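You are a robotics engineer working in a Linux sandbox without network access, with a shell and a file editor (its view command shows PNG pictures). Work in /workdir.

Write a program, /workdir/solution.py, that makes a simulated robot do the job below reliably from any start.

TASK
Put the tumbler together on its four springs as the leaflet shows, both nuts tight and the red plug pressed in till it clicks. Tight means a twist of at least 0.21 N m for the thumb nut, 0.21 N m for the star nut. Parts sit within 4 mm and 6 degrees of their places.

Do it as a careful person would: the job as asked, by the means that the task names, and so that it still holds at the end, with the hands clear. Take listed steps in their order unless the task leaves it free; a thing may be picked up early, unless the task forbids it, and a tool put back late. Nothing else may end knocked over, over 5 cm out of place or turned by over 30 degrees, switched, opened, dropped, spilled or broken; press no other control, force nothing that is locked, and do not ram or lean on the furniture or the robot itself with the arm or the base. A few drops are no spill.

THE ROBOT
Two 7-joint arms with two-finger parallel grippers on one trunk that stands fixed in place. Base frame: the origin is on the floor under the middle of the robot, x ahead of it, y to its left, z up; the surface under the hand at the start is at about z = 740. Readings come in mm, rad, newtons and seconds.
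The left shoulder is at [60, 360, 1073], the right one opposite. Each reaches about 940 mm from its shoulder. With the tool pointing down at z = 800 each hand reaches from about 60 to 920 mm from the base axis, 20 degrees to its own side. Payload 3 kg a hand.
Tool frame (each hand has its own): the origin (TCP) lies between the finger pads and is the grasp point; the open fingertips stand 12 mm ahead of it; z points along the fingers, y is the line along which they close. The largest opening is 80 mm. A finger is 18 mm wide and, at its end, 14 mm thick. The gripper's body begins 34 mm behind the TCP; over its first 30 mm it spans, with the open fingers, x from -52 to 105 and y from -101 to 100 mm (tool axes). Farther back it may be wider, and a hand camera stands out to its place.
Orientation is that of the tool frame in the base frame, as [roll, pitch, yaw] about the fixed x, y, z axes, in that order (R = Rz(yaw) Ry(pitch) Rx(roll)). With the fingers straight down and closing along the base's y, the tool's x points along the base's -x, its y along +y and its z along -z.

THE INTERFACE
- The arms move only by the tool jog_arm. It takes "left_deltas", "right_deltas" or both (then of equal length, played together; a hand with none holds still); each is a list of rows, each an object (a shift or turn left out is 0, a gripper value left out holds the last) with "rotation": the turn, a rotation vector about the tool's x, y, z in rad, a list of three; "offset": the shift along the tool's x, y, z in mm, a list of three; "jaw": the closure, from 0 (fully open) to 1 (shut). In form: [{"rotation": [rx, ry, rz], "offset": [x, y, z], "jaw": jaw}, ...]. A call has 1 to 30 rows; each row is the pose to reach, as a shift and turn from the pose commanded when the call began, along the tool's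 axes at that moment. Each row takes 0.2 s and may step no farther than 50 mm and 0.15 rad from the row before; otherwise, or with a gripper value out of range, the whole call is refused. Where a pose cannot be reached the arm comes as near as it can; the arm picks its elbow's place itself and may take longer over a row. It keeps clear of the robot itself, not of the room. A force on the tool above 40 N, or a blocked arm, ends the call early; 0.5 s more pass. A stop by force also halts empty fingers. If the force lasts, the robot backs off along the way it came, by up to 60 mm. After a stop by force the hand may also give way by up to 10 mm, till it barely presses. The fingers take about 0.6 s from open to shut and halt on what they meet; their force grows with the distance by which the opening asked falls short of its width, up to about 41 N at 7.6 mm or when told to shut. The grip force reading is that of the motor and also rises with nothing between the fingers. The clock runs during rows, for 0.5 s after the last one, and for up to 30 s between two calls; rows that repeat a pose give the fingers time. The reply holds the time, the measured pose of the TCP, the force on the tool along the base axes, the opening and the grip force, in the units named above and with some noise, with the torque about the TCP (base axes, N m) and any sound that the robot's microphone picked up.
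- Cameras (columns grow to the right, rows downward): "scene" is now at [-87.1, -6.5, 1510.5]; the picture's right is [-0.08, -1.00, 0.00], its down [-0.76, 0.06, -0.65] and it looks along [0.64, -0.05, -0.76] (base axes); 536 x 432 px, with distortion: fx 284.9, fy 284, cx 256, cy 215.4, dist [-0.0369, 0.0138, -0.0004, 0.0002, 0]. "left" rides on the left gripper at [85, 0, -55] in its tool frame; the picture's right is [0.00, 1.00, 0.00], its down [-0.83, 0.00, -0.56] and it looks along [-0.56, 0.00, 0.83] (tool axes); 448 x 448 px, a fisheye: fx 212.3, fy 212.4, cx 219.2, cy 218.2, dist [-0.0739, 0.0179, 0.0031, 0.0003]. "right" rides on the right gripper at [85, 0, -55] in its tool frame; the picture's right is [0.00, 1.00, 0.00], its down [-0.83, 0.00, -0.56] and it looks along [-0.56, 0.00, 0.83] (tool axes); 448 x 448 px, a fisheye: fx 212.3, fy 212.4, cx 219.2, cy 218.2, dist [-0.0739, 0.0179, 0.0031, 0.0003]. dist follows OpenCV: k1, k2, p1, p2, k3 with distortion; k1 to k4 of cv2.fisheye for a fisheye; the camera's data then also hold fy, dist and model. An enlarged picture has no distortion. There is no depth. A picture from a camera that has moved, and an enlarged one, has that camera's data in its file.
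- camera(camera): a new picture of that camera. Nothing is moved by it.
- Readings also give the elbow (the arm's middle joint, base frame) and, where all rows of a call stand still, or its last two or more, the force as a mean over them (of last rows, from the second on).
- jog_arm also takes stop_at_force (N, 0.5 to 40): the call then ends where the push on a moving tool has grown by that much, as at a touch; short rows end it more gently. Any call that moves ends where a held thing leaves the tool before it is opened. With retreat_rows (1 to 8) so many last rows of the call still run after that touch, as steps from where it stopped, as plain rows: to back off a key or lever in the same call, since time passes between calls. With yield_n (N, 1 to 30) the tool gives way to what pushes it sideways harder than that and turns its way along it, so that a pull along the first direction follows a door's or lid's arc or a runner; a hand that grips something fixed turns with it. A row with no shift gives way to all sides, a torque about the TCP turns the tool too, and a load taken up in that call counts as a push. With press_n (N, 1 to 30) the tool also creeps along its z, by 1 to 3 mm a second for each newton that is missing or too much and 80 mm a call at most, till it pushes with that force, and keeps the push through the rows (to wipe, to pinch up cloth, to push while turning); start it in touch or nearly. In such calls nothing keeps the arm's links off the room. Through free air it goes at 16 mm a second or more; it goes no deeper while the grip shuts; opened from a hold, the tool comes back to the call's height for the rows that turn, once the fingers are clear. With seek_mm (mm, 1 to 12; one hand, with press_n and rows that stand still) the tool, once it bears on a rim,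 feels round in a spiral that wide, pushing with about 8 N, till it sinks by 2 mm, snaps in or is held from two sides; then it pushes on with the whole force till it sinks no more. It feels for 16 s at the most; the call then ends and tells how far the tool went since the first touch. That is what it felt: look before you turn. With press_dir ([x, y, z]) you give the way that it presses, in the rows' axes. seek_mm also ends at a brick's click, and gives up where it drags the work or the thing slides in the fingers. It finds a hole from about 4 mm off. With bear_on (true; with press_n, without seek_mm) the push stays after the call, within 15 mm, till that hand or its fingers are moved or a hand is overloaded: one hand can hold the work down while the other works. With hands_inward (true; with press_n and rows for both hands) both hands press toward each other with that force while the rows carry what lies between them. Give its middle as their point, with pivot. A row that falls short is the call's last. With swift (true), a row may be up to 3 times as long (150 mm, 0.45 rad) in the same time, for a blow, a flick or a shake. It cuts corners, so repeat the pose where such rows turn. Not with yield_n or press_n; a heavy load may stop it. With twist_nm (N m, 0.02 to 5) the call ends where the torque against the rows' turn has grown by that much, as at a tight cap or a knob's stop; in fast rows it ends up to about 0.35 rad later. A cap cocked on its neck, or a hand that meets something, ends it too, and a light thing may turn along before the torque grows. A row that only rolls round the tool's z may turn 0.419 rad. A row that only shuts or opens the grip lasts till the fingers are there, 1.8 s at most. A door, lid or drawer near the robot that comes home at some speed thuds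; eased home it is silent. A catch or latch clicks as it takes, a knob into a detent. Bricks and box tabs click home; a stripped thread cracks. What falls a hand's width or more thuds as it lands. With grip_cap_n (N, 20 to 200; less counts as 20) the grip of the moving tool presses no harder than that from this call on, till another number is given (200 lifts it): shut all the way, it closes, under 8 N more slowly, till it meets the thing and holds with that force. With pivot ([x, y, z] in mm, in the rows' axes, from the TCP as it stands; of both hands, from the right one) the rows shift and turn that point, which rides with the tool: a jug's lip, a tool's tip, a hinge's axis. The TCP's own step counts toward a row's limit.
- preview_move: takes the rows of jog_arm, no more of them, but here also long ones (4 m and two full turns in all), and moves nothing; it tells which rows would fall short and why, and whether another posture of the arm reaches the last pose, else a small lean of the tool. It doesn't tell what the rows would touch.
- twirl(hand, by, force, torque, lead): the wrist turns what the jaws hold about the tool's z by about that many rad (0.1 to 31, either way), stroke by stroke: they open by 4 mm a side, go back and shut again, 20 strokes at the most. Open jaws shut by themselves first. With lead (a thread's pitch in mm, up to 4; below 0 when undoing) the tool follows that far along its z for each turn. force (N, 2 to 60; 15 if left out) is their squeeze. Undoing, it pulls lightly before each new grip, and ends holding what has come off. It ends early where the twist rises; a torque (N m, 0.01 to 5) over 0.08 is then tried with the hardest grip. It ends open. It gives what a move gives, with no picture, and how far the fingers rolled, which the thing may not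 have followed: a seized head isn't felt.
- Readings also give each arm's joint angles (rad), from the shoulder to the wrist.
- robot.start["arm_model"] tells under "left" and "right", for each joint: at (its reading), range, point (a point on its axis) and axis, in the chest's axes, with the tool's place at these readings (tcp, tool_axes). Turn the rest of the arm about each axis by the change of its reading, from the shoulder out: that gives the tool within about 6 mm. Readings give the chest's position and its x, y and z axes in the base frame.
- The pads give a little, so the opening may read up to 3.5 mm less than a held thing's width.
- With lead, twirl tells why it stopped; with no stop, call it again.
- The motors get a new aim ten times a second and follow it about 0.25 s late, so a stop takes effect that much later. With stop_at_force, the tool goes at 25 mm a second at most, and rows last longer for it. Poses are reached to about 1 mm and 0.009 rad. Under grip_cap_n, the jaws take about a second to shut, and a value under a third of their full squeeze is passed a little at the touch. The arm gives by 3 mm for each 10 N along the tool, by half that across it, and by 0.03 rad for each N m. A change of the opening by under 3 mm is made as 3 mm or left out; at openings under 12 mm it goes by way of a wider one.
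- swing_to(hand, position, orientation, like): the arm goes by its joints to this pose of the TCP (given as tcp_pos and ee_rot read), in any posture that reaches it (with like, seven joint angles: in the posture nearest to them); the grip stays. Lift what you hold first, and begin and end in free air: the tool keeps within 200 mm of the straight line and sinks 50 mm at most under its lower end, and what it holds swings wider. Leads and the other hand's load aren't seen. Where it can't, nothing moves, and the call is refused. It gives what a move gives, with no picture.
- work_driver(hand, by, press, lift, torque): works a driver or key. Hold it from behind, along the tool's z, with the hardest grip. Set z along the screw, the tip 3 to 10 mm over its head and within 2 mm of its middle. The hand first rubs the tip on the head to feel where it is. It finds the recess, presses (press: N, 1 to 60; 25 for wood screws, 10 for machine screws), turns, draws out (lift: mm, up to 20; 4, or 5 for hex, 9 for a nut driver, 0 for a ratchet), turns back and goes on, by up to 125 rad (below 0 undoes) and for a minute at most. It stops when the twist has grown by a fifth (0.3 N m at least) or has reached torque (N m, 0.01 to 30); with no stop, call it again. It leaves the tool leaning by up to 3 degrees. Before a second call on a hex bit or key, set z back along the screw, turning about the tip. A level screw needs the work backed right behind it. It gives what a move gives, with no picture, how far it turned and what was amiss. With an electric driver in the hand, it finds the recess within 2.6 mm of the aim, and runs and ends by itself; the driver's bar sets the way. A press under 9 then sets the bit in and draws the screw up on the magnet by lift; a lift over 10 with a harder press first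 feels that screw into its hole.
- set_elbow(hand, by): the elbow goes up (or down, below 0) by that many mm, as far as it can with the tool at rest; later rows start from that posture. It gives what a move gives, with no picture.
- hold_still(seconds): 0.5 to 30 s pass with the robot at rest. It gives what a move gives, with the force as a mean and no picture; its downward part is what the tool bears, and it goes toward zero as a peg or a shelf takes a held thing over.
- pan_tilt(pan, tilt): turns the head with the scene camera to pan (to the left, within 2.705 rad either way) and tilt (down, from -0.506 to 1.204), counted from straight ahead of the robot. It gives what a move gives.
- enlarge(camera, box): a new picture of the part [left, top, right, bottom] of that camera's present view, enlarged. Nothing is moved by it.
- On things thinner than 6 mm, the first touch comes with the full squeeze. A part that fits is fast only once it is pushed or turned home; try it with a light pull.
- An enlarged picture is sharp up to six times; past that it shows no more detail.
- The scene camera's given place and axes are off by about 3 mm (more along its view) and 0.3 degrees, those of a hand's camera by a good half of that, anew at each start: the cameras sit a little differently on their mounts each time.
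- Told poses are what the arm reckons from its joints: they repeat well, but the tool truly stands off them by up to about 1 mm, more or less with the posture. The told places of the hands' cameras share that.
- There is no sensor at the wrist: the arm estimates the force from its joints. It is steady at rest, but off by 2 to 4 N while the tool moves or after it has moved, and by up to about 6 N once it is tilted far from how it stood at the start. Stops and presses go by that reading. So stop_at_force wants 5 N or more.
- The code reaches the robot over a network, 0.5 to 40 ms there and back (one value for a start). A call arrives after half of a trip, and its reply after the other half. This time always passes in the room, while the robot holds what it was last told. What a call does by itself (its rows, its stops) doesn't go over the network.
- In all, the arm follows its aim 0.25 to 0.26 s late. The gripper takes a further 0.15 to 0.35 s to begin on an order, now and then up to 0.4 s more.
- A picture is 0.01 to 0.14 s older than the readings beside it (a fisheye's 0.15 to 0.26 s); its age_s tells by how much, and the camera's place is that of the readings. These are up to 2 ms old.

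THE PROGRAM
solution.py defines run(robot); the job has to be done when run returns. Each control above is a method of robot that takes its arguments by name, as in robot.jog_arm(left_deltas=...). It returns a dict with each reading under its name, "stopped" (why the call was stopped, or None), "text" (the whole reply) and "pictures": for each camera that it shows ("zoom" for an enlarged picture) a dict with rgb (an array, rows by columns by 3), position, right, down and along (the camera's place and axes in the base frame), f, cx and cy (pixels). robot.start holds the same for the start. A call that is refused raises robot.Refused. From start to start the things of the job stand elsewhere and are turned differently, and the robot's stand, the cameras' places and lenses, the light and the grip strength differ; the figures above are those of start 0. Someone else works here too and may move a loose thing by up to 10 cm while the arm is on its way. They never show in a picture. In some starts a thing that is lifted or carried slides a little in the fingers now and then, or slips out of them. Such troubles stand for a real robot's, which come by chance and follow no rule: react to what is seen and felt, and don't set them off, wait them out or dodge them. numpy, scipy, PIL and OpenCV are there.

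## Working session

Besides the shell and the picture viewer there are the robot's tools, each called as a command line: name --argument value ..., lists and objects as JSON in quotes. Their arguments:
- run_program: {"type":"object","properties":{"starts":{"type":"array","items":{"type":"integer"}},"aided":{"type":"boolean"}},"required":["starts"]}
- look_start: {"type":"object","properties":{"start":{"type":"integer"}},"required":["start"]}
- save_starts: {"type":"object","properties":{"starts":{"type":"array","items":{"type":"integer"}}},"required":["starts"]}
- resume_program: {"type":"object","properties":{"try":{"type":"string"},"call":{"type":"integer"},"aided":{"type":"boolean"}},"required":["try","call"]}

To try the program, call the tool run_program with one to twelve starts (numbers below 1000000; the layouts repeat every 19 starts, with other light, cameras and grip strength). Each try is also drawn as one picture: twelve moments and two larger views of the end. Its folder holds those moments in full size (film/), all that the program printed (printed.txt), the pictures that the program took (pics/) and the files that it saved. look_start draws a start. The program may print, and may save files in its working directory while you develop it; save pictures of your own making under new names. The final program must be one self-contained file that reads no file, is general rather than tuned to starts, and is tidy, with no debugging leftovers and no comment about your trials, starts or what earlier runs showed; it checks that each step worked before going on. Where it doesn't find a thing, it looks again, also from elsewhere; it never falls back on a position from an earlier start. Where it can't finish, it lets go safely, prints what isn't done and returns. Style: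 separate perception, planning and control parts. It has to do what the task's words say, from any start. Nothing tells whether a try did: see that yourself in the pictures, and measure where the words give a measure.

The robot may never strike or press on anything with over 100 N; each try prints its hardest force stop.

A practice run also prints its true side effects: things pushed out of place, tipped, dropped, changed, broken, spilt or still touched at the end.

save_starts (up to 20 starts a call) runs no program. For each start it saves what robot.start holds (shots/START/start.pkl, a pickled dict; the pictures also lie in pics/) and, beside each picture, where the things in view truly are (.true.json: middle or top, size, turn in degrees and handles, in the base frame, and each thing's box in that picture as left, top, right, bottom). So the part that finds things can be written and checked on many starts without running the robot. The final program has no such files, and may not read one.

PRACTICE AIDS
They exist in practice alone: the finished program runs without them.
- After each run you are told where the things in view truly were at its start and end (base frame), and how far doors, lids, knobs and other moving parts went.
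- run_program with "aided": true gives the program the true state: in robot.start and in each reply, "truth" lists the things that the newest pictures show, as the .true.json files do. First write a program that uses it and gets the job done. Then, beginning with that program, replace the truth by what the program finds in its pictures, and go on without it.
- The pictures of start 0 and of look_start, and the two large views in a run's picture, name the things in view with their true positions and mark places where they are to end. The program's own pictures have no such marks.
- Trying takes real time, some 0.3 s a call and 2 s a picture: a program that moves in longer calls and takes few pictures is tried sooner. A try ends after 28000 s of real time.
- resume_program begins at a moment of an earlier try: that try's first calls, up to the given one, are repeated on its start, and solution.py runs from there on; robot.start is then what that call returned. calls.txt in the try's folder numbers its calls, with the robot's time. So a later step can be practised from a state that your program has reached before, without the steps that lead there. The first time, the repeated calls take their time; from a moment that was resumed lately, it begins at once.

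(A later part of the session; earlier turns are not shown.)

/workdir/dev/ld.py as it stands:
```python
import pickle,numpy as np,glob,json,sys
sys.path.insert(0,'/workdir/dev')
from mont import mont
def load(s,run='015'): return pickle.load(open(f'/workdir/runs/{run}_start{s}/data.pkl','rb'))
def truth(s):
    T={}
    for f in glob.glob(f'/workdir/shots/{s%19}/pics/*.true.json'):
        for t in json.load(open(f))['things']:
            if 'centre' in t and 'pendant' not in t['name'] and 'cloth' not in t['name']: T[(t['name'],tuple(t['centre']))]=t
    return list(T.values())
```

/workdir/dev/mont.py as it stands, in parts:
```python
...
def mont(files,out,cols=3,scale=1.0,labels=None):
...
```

```bash
cd /workdir; cat dev/c1.py; cat dev/t3.py; cat dev/mont.py
```

```text
def go(b,h,p,yaw,yaws_):
    y0=yaws_[h]; p0=b.cmd[h][0].copy(); p=np.array(p,float)
    n=int(max(1,np.ceil(abs(yaw-y0)/2.5)))
    for i in range(n):
        a=(i+1)/n
        b.move(h,p0+(p-p0)*a,down(y0+(yaw-y0)*a),step=48,astep=0.148,quiet=True,hold=1)
    yaws_[h]=yaw
def run(robot):
    t0=time.time()
    b=Bot(robot); b.lenient=True; Y=dict(left=0.,right=0.); D=[]
    T={}
    def keep(tag,r,key):
        D.append(dict(tag=tag,pic=r['pictures'][key],last={k:v for k,v in b.last.items() if k not in('pictures','truth')},truth=r.get('truth')))
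        return r['pictures'][key]
    def shot(tag,c): return keep(tag,b.call('camera',camera=c),c)
    def zoom(tag,c,P,half):
        pic=b.campose(c) if c!='scene' else b.lens['scene']
        H,W=(448,448) if c!='scene' else (432,536)
        u=project(pic,np.array([P],float))[0]; u=np.clip(u,half,[W-half,H-half])
        return keep(tag,b.call('enlarge',camera=c,box=[int(u[0]-half),int(u[1]-half),int(u[0]+half),int(u[1]+half)]),'zoom')
    things=robot.start['truth']
    B=[t for t in things if t['name']=='tumbler base'][0]['centre']
    sg=dict(left=1,right=-1)
    for h in sg: go(b,h,[480,B[1]+sg[h]*190,1070],0,Y)
    b.call('hold_still',seconds=0.5)
    for h in sg:
        shot('A',h)
        zoom('Az',h,[470,B[1]+sg[h]*150,745],100)
        zoom('Az',h,[720,B[1]+sg[h]*150,745],80)
    for h in sg: go(b,h,[720,B[1]+sg[h]*190,1070],-sg[h]*np.pi,Y)
    b.call('hold_still',seconds=0.5)
    for h in sg:
        shot('B',h)
        zoom('Bz',h,[780,B[1]+sg[h]*150,745],100)
    for h in sg: go(b,h,[380,sg[h]*520,1100],0,Y)
    shot('S','scene'); things=D[-1]['truth']
    zoom('Sz','scene',[620,B[1],745],100)
    pend=[t for t in robot.start['truth'] if 'pendant' in t['name']][0]['centre']
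    sh=np.array([100 if B[0]>670 else 0,pend[1]-325,0])
    for h in sg:
        go(b,h,[B[0],B[1],1070],0,Y)
        for k,yaw in enumerate([1.2,-0.3,-1.8,-3.3]):
            go(b,h,[B[0],B[1],900],yaw*sg[h],Y); b.call('hold_still',seconds=0.5)
            zoom('cal',h,[B[0],B[1],800],90)
        go(b,h,[B[0],B[1],900],0,Y)
        b.grip(h,80); zoom('fing80',h,b.pose(h)[0],110)
        b.grip(h,20); b.call('hold_still',seconds=0.5); zoom('fing20',h,b.pose(h)[0],45); b.grip(h,60)
        for t in things:
            if 'centre' not in t or 'pendant' in t['name'] or 'cloth' in t['name'] or 'base' in t['name']: continue
            P=np.array(t['centre']); q=P-sh
            if (P[1]>B[1])!=(h=='left') or np.hypot(P[0]-60,P[1]-sg[h]*360)>770 or (q[0]>660 and q[1]<-290) or q[0]>760: continue
            big=t['size'][0]>100
            if big:
                go(b,h,[P[0],P[1],950],0,Y); b.call('hold_still',seconds=0.5); zoom('hi:'+t['name'],h,P,75)
                go(b,h,[P[0],P[1],880],0,Y); b.call('hold_still',seconds=0.5); zoom('lo:'+t['name'],h,P,100)
            else:
                go(b,h,[P[0],P[1],900],0,Y); b.call('hold_still',seconds=0.5); zoom('hi:'+t['name'],h,P,38)
                go(b,h,[P[0],P[1],830],0,Y); b.call('hold_still',seconds=0.5); zoom('lo:'+t['name'],h,P,45)
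            go(b,h,[P[0],P[1],900],0,Y)
        go(b,h,b.cmd[h][0]*[1,1,0]+[0,0,1050],0,Y)
        go(b,h,[380,sg[h]*520,1100],0,Y)
    pickle.dump(D,open('data.pkl','wb'))
    print('real',time.time()-t0,t0,time.time(),'sim',b.last['clock'],len(D))
import sys; sys.path.insert(0,'dev')
from ld import *
from fit0 import *
from scipy.optimize import minimize
np.set_printoptions(precision=2,suppress=True,linewidth=200)
def basemodel(r=69.,z=59.5):
    return cat(ring(r,z,n=60),*[ring(3.5,73,(42*np.cos(a),42*np.sin(a)),16) for a in np.pi/4+np.arange(4)*np.pi/2])
def pegs(): return cat(*[ring(3.5,73,(42*np.cos(a),42*np.sin(a)),16) for a in np.pi/4+np.arange(4)*np.pi/2])
def hand(x):
    return min(('left','right'),key=lambda h:np.linalg.norm(x['pic']['position']-x['last'][h+'_tcp_pos']))
def nominal(x):
    h=hand(x); p=dict(x['pic']); A=np.array([p['right'],p['down'],p['along']])
    Rt=A.T@np.array([[0,1,0],[-.8272,0,-.562],[-.562,0,.8272]])
    d=p['position']-(np.array(x['last'][h+'_tcp_pos'])+Rt@[85,0,-55]); return d
if __name__=='__main__':
  for s in (1,7,9,10,15):
    D=load(s); B=[t for t in truth(s) if t['name']=='tumbler base'][0]
    for h in('left','right'):
        X=[x for x in D if x['tag']=='cal' and hand(x)==h]
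        V=[View(x['pic']) for x in X]; P0,T0=pegs()
        def sc(v,q,sig):
            R=Rot.from_euler('z',q[3]).as_matrix(); return v.support(P0@R.T+q[:3],T0@R.T,sig).mean()
        E=[]
        for v in V:
            q=np.array([*B['centre'][:2],740,np.radians(B['yaw'])])
            g=[q+[a,b,0,0] for a in np.arange(-4,4.1,.7) for b in np.arange(-4,4.1,.7)]
            q=max(g,key=lambda q:sc(v,q,2))
            for sig in(2,1.):
                q,b=climb(lambda q:sc(v,q,sig),q,[.3,.3,.3,.005])
            E.append(q)
        E=np.array(E)
        # E_i = C - A_i^T m
        M=np.vstack([np.c_[np.eye(3)[:,:2],-v.axes.T] for v in V]); y=(E[:,:3]-[0,0,740]).ravel()
        sol=np.linalg.lstsq(M,y,rcond=None)[0]; res=(y-M@sol).reshape(-1,3)
        d=np.mean([nominal(x) for x in X],0)
        print(s,h,'C-truth',sol[:2]-B['centre'][:2],'d',d,'tcpframe',sol[:2]-B['centre'][:2]-d[:2],'m',sol[2:],'res',abs(res).max(0),'yaw',np.degrees(E[:,3])-B['yaw'],round(b,2))
import sys
from PIL import Image, ImageDraw
def mont(files,out,cols=3,scale=1.0,labels=None):
    ims=[Image.open(f).convert('RGB') if isinstance(f,str) else Image.fromarray(f) for f in files]
    ims=[i.resize((int(i.size[0]*scale),int(i.size[1]*scale)),Image.LANCZOS) for i in ims]
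    W=max(i.size[0] for i in ims);H=max(i.size[1] for i in ims)
    o=Image.new('RGB',(cols*W,((len(ims)+cols-1)//cols)*H))
    d=ImageDraw.Draw(o)
    for k,i in enumerate(ims):
        o.paste(i,((k%cols)*W,(k//cols)*H))
        t=labels[k] if labels else (files[k].split('/')[-1] if isinstance(files[k],str) else str(k))
        d.text(((k%cols)*W+2,(k//cols)*H+2),t,fill=(0,255,0))
    o.save(out)
if __name__=='__main__':
    mont(sys.argv[3:],'/workdir/pics/m.png',int(sys.argv[1]),float(sys.argv[2]))
```

```bash
cd /workdir; python dev/t2.py; ls pics; for i in 5 6 7 8 9 10 11; do echo "--- e$i"; cat dev/e$i.py; done
```

```text
1.462195634841919
1.5138776302337646
1.001765489578247
1.5354835987091064
1.319441795349121
0.6063582897186279
a.png
b.png
c.png
m.png
m1.png
m2.png
--- e5
def run(robot):
    b=Bot(robot)
    C=np.array([539,-16.]); h='left'
    P=[555,165]
    off=np.array([0,65.5])
    b.move(h,[*(P+off),960],down(0),jaw=0.7)
    fine(b,h,[*(P+off),802])
    b.grip(h,0,grip_cap_n=200)
    b.move(h,[*(P+off),810],step=3)
    tell(b,h)
    b.move(h,[*(P+off),1010])
    tell(b,h)
    b.move(h,[*(C+off),1010])
    tell(b,h)
    watch(b,'right',[*C,900],260)
    b.zoom('right',[*C,940],70)
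    b.move(h,[*(C+off),945],step=10,stop_at_force=8)
    b.move(h,[*(C+off),890],step=4,stop_at_force=6)
    b.zoom('right',[*C,900],70)
    tell(b,h)
    b.grip(h,20)
    b.move(h,[*(C+off),1000])
    tell(b,h)
    b.move(h,[540,330,1020])
    watch(b,'left',[*C,900],260,elev=0.5)
    h='right'
    b.move(h,[540,-250,1000],down(0),jaw=0.4)
    P=TT(b,'clamp washer',h)[0]['centre']
    b.move(h,[P[0],P[1],1000])
    b.move(h,[P[0],P[1],800])
    fine(b,h,[P[0],P[1],754.5])
    b.grip(h,0,grip_cap_n=20)
    b.move(h,[P[0],P[1],960])
    fine(b,h,[*C,952])
    b.zoom('left',[*C,920],40)
    b.zoom('right',[*C,940],50)
    b.move(h,[*C,890],step=3,stop_at_force=6)
    b.zoom('left',[*C,900],40)
    b.grip(h,42)
    b.move(h,[*C,960])
    b.zoom('left',[*C,900],40)
    tell(b,h)
    b.move(h,[640,-200,960])
    P=TT(b,'thumb nut',h)[0]['centre']
    b.move(h,[P[0],P[1],960])
    b.move(h,[P[0],P[1],800])
    P=TT(b,'thumb nut',h)[0]['centre']
    fine(b,h,[P[0],P[1],758])
    b.zoom('right',P,40)
    b.grip(h,0,grip_cap_n=20)
    b.move(h,[P[0],P[1],960])
    fine(b,h,[*C,956])
    b.zoom('left',[*C,920],40)
    b.zoom('right',[*C,940],50)
    b.move(h,[*C,890],step=3,stop_at_force=6)
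    b.zoom('left',[*C,900],40)
    tell(b,h)
--- e6
def run(robot):
    b=Bot(robot)
    C=np.array([539,-16.]); h='left'
    b.move(h,[540,330,1020])
    watch(b,'left',[*C,900],340,elev=0.25); b.grip('left',80)
    h='right'
    b.move(h,[540,-250,1000],down(0),jaw=0.4)
    P=TT(b,'clamp washer',h)[0]['centre']
    b.move(h,[P[0],P[1],1000])
    b.move(h,[P[0],P[1],800])
    fine(b,h,[P[0],P[1],754.5])
    b.grip(h,0,grip_cap_n=20)
    b.move(h,[P[0],P[1],960])
    fine(b,h,[*C,952])
    b.zoom('left',[*C,920],38)
    b.zoom('right',[*C,940],50)
    b.move(h,[*C,890],step=3,stop_at_force=6)
    b.zoom('left',[*C,900],40)
    b.grip(h,42)
    b.move(h,[*C,960])
    b.zoom('left',[*C,900],40)
    tell(b,h)
    b.move(h,[640,-200,960])
    P=TT(b,'thumb nut',h)[0]['centre']
    b.move(h,[P[0],P[1],960])
    b.move(h,[P[0],P[1],800])
    P=TT(b,'thumb nut',h)[0]['centre']
    fine(b,h,[P[0],P[1],758])
    b.zoom('right',P,40)
    b.grip(h,0,grip_cap_n=20)
    b.move(h,[P[0],P[1],960])
    fine(b,h,[*C,956])
    b.zoom('left',[*C,920],38)
    b.zoom('right',[*C,940],50)
    b.move(h,[*C,890],step=3,stop_at_force=6)
    b.zoom('left',[*C,900],40)
    tell(b,h)
--- e7
def run(robot):
    b=Bot(robot)
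    C=np.array([539,-16.]); h='right'
    b.grip(h,38)
    b.move(h,[*b.cmd[h][0][:2],900])
    for i in range(4):
        r=b.call('twirl',hand=h,by=16,force=15,torque=0.3); b.sync(h); b.show(h,'twirl')
        print({k:v for k,v in r.items() if k not in('text','truth','pictures') and not k.startswith(('left_','right_','chest','head'))})
        b.zoom('left',[*C,900],40)
        tell(b,h)
--- e8
def run(robot):
    b=Bot(robot); h='right'
    def log(tag):
        r=b.last; print(tag,r['clock'],'yaw %.1f'%np.degrees(r[h+'_ee_rot'][2]),'Tz',r[h+'_torque'][2],'F',r[h+'_force'],r[h+'_finger_gap'],extra(r),yaws(b,h))
    for a in (0.05,0.05,-0.05,-0.05,-0.05,0.05):
        roll(b,h,a); log('free')
    b.grip(h,0,grip_cap_n=200)
    for i in range(22):
        roll(b,h,0.035); log('turn')
    b.grip(h,40); log('open')
--- e9
def run(robot):
    b=Bot(robot); h='right'
    C=np.array([539,-16.])
    b.move(h,[*C,980])
    b.move(h,[559,-217,980],down(0.6))
    t=TT(b,'tumbler lid',h)[0]; P=t['centre']
    b.move(h,[P[0],P[1],800])
    fine(b,h,[P[0],P[1],762.5],down(-0.6))
    b.zoom(h,[P[0]-20,P[1],749],100,'lid')
    b.grip(h,0,grip_cap_n=200)
    b.move(h,[P[0],P[1],965])
    yaw=-0.6+np.radians(74)
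    b.move(h,[*C,965],down(yaw))
    fine(b,h,[*C,953])
    b.zoom('left',[*C,920],50)
    b.move(h,[*C,905],step=3,stop_at_force=6)
    b.grip(h,40)
    b.move(h,[*C,970])
    tell(b,h)
    b.move(h,[700,-86,970],down(0))
    P=TT(b,'rubber washer',h)[0]['centre']
    b.move(h,[P[0],P[1],800])
    fine(b,h,[P[0],P[1],753.5])
    b.grip(h,0,grip_cap_n=20)
    b.move(h,[P[0],P[1],960])
    b.move(h,[*C,960])
    fine(b,h,[*C,950])
    b.zoom('left',[*C,920],38)
    b.move(h,[*C,920],step=3,stop_at_force=6)
    b.grip(h,40)
    b.move(h,[*C,980])
    tell(b,h)
    b.move(h,[700,-300,1020],down(0))
    P=TT(b,'star nut',h)[0]['centre']
    b.move(h,[P[0],P[1],1020],down(np.pi/2))
    b.move(h,[P[0],P[1],800],step=25)
    b.zoom(h,P,40)
    fine(b,h,[P[0],P[1],760])
    b.grip(h,0,grip_cap_n=20)
    b.move(h,[P[0],P[1],1020])
    b.move(h,[*C,1000],down(0))
    fine(b,h,[*C,958])
    b.zoom('left',[*C,940],38)
    b.zoom(h,[*C,950],50)
    b.move(h,[*C,935],step=2,stop_at_force=6)
    b.zoom('left',[*C,940],38)
    tell(b,h)
    print(b.last['text'])
--- e10
def run(robot):
    b=Bot(robot); h='right'
    C=np.array([539,-16.])
    def log(tag):
        r=b.last; print(tag,r['clock'],r[h+'_tcp_pos'],'q7',r[h+'_joint angles'][6],'Tz',r[h+'_torque'][2],'F',r[h+'_force'],r[h+'_finger_gap'],extra(r),'dt %.1f'%b.dt,yaws(b,h))
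    roll(b,h,1.1,n=4,hold=0,twist_nm=0.2); log('first')
    for i in range(5):
        b.grip(h,41)
        roll(b,h,-5.236,n=13,hold=0); log('back')
        b.grip(h,0,grip_cap_n=20)
        roll(b,h,5.236,n=13,hold=0,twist_nm=0.2); log('stroke')
        if b.last['stopped']: break
    b.zoom('left',[*C,930],38)
    b.grip(h,41)
    roll(b,h,-4,n=10,hold=0); log('back')
    for i in range(3):
        r=b.call('twirl',hand=h,by=16,force=15,torque=0.3); b.sync(h); log('twirl')
        if r['stopped']: break
    b.zoom('left',[*C,930],38)
    b.move(h,[*C,1000])
    b.move(h,[405,-178,1000],down(0),jaw=0.5)
    P=TT(b,'filler plug',h)[0]['centre']
    b.move(h,[P[0],P[1],800])
    fine(b,h,[P[0],P[1],760])
    b.grip(h,0,grip_cap_n=200)
    b.move(h,[P[0],P[1],970])
    t=TT(b,'tumbler lid','left')[0]; a=np.radians(t['yaw'])
    H=np.array(t['centre'][:2])+40*np.array([np.cos(a),np.sin(a)])
    b.move(h,[*H,970],down(a+np.pi))
    b.zoom(h,[*H,899],60,'hole')
    fine(b,h,[*H,923])
    b.zoom(h,[*H,905],50)
    b.move(h,[*H,905],step=2,stop_at_force=6)
    b.zoom('left',[*C,900],60)
--- e11
def run(robot):
    b=Bot(robot); h='right'
    C=np.array([539,-16.])
    p=b.cmd[h][0].copy()
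    for i in range(8):
        r=b.move(h,p-[0,0,1.2*(i+1)],hold=1)
        print('   ',yaws(b,'left'),[t['centre'] for t in truth(b.call('camera',camera='right'),'filler plug')],{k:v for k,v in r.items() if k not in('text','truth','pictures') and not k.startswith(('left_','right_','chest','head'))})
        if r['stopped'] or r[h+'_force'][2]>30: break
    b.zoom('left',[*C,900],60)
    b.move(h,p)
    b.grip(h,40)
    b.move(h,p+[0,0,80])
    tell(b,h)
    b.zoom('left',[*C,900],60)
    b.zoom(h,[*p[:2],900],60)
```

View /workdir/start0/pics/000_scene.png

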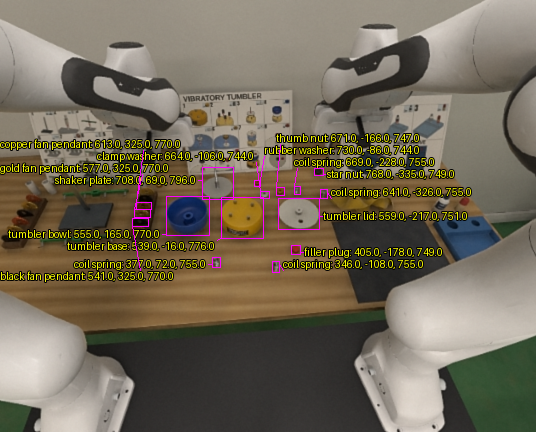

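View /workdir/pics/m.png

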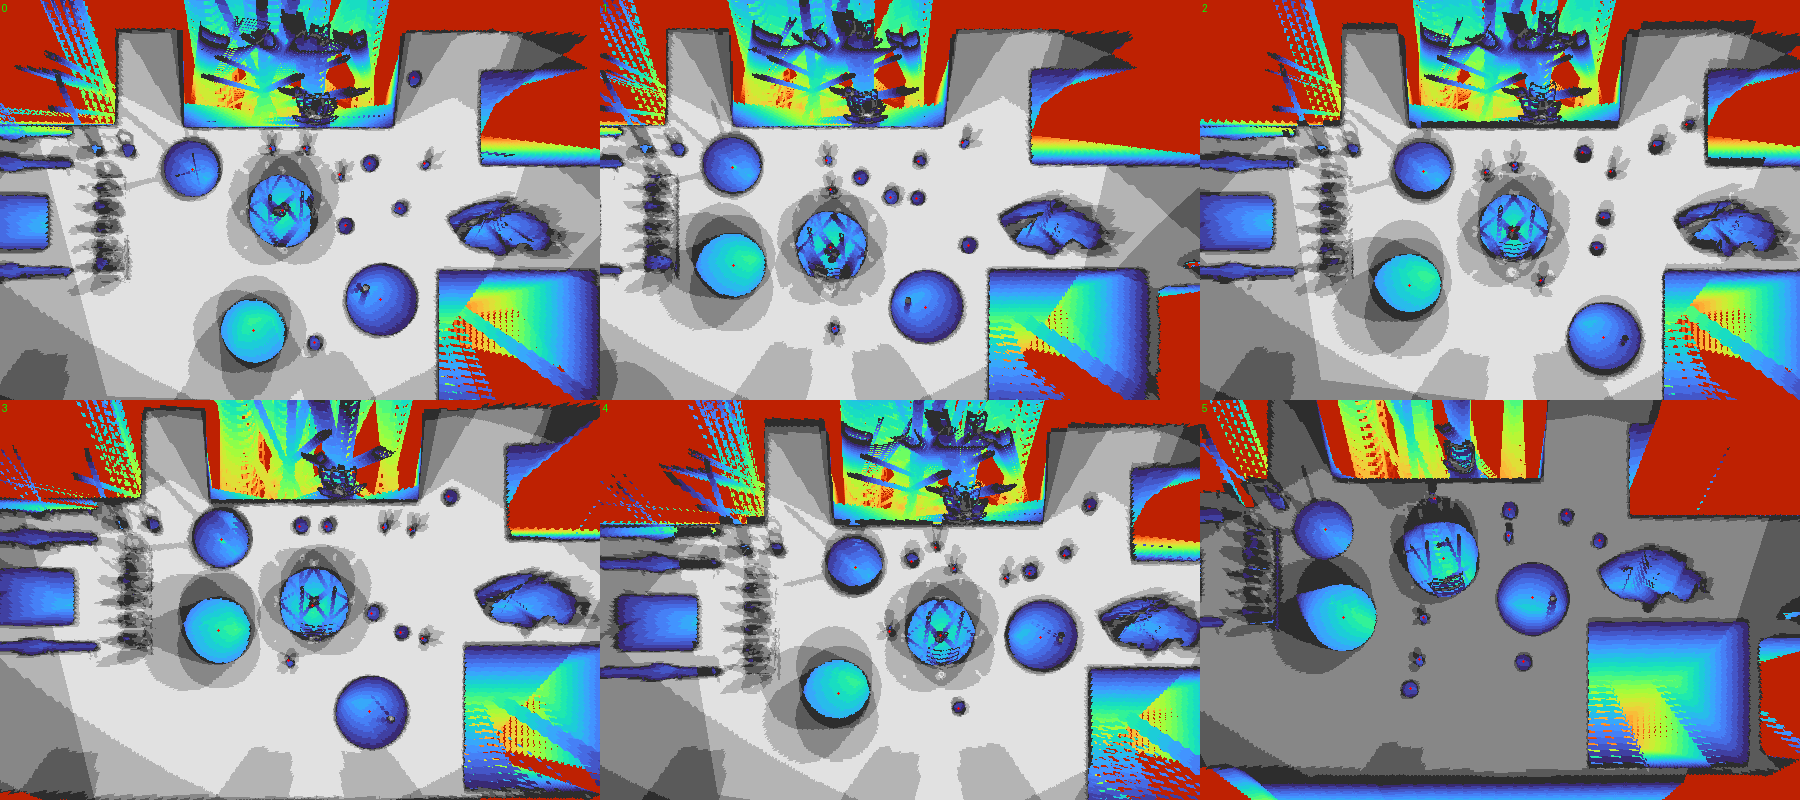

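```bash
cd /workdir; cat > /tmp/lay.py <<'E'
import sys; sys.path.insert(0,'dev')
from ld import *
for s in range(19):
    T=truth(s); 
    pend=[t for f in glob.glob(f'/workdir/shots/{s}/pics/*.true.json') for t in json.load(open(f))['things'] if 'black fan' in t['name']][0]['centre']
    sh=np.array([pend[0]-541,pend[1]-325])
    o=[]
    for t in sorted(T,key=lambda t:t['name']):
        c=t['centre']; d=min(np.hypot(c[0]-60,c[1]-y) for y in(360,-360))
        o.append(f"{t['name'].replace('tumbler ','').replace('coil ','').replace(' washer','').replace(' nut','').replace('shaker ','').replace('filler ','')}({c[0]:.0f},{c[1]:.0f})"+('!%d'%d if d>765 else ''))
    print(s,sh,' '.join(o))
E
python /tmp/lay.py; cat > /tmp/v.py <<'E'
import sys; sys.path.insert(0,'dev')
from ld import *
D=load(1); mont([x['pic']['rgb'] for x in D if x['tag'] in('A','B')],'pics/a.png',2,1.6)
E
python /tmp/v.py
```

```text
0 [0. 0.] clamp(664,-106) spring(377,72) spring(346,-108) spring(669,-228) spring(641,-326) plug(405,-178) rubber(730,-86) plate(708,69) star(768,-335) thumb(671,-166) base(539,-16) bowl(555,165) lid(559,-217)
1 [0. 0.] clamp(600,-140) spring(701,-129) spring(753,-59) spring(753,9)!776 spring(724,-299) plug(366,-79) rubber(896,-277)!840 plate(711,166) star(634,-248) thumb(724,-188) base(629,-15) bowl(389,43) lid(452,-211)
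2 [100. 100.] clamp(528,-96) spring(532,112) spring(780,-67)!777 spring(854,81)!841 spring(616,103) plug(474,129) rubber(823,-183)!783 plate(792,300) star(770,-248) thumb(832,-69)!825 base(734,64) bowl(616,263) lid(655,-115)
3 [100.  50.] clamp(788,-87)!777 spring(554,99) spring(842,-135)!813 spring(765,-336) spring(854,78)!842 plug(449,-81) rubber(834,-182)!794 plate(802,195) star(765,-214) thumb(837,25)!846 base(690,25) bowl(602,237) lid(638,-151)
4 [0. 0.] clamp(716,-170) spring(434,-60) spring(535,-120) spring(662,-119) spring(762,-32)!774 plug(381,-30) rubber(801,-339) plate(715,153) star(847,-279)!791 thumb(698,-292) base(612,-7) bowl(491,180) lid(581,-249)
5 [100. 100.] clamp(568,-11) spring(846,16)!857 spring(462,177) spring(488,57) spring(793,49)!796 plug(799,-59)!797 rubber(751,-185) plate(800,228) star(792,-264) thumb(551,97) base(679,74) bowl(655,265) lid(598,-132)
6 [  0. 100.] clamp(379,94) spring(447,153) spring(441,-68) spring(695,-288) spring(729,-135) plug(450,93) rubber(718,-187) plate(703,262) star(797,-244) thumb(759,-76) base(576,53) bowl(464,279) lid(572,-122)
7 [  0. 100.] clamp(560,-187) spring(672,89) spring(393,82) spring(765,-175) spring(730,98) plug(656,-30) rubber(654,-83) plate(716,285) star(727,-87) thumb(694,31) base(555,89) bowl(519,284) lid(436,-101)
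8 [ 0. 50.] clamp(706,-21) spring(600,-210) spring(395,-11) spring(761,11)!783 spring(460,-11) plug(374,33) rubber(458,83) plate(725,200) star(765,100) thumb(742,-155) base(590,25) bowl(566,218) lid(483,-184)
9 [  0. -50.] clamp(745,-215) spring(720,-76) spring(705,-20) spring(489,-130) spring(708,-271) plug(759,-359) rubber(556,-243) plate(707,104) star(801,-423) thumb(615,-256) base(590,-75) bowl(479,131) lid(375,-257)
10 [ 50. -50.] clamp(857,-347)!797 spring(529,-27) spring(791,-270) spring(796,-216) spring(574,-295) plug(624,-193) rubber(586,-251) plate(771,108) star(797,-103)!780 thumb(798,-49)!800 base(640,-75) bowl(589,114) lid(427,-189)
11 [100.  50.] clamp(767,-323) spring(747,-165) spring(803,294) spring(819,73)!811 spring(806,-114)!785 plug(796,-176) rubber(697,-74) plate(825,200)!781 star(796,-40)!802 thumb(624,-125) base(685,36) bowl(624,236) lid(492,-144)
12 [0. 0.] clamp(779,-369) spring(705,101) spring(598,133) spring(715,-41) spring(712,-280) plug(568,-340) rubber(634,80) plate(713,195) star(685,-216) thumb(412,-28) base(606,-46) bowl(478,154) lid(539,-216)
13 [ 0. 50.] clamp(698,-227) spring(609,221) spring(732,-103) spring(599,168) spring(689,-108) plug(481,-13) rubber(654,-165) plate(712,237) star(719,-51) thumb(445,55) base(590,25) bowl(462,205) lid(531,-160)
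14 [0. 0.] clamp(698,-29) spring(463,-15) spring(652,-152) spring(401,-83) spring(747,-75) plug(718,-250) rubber(791,-282) plate(704,167) star(755,-362) thumb(571,-153) base(584,-42) bowl(442,172) lid(380,-205)
15 [   0. -100.] clamp(837,-428)!779 spring(713,-157) spring(588,-29) spring(693,-261) spring(756,-121) plug(728,-73) rubber(433,-167) plate(715,40) star(739,-378) thumb(704,-309) base(580,-130) bowl(464,73) lid(575,-331)
16 [108. -50.] clamp(427,-69) spring(550,76) spring(633,200) spring(705,-221) spring(691,-278) plug(477,-130) rubber(753,-96) plate(709,59) star(781,-363) thumb(748,-283) base(594,-102) bowl(430,111) lid(469,-283)
17 [108.   0.] clamp(713,-350) spring(763,-194) spring(598,-158) spring(377,-94) spring(725,-19) plug(725,-132) rubber(768,-47)!774 plate(642,155) star(592,-256) thumb(443,-48) base(597,-19) bowl(367,131) lid(393,-240)
18 [  0. 100.] clamp(369,-12) spring(685,-88) spring(727,-97) spring(748,-14)!770 spring(565,221) plug(415,120) rubber(639,-141) plate(680,254) star(753,-202) thumb(461,-3) base(591,45) bowl(457,270) lid(519,-147)
```

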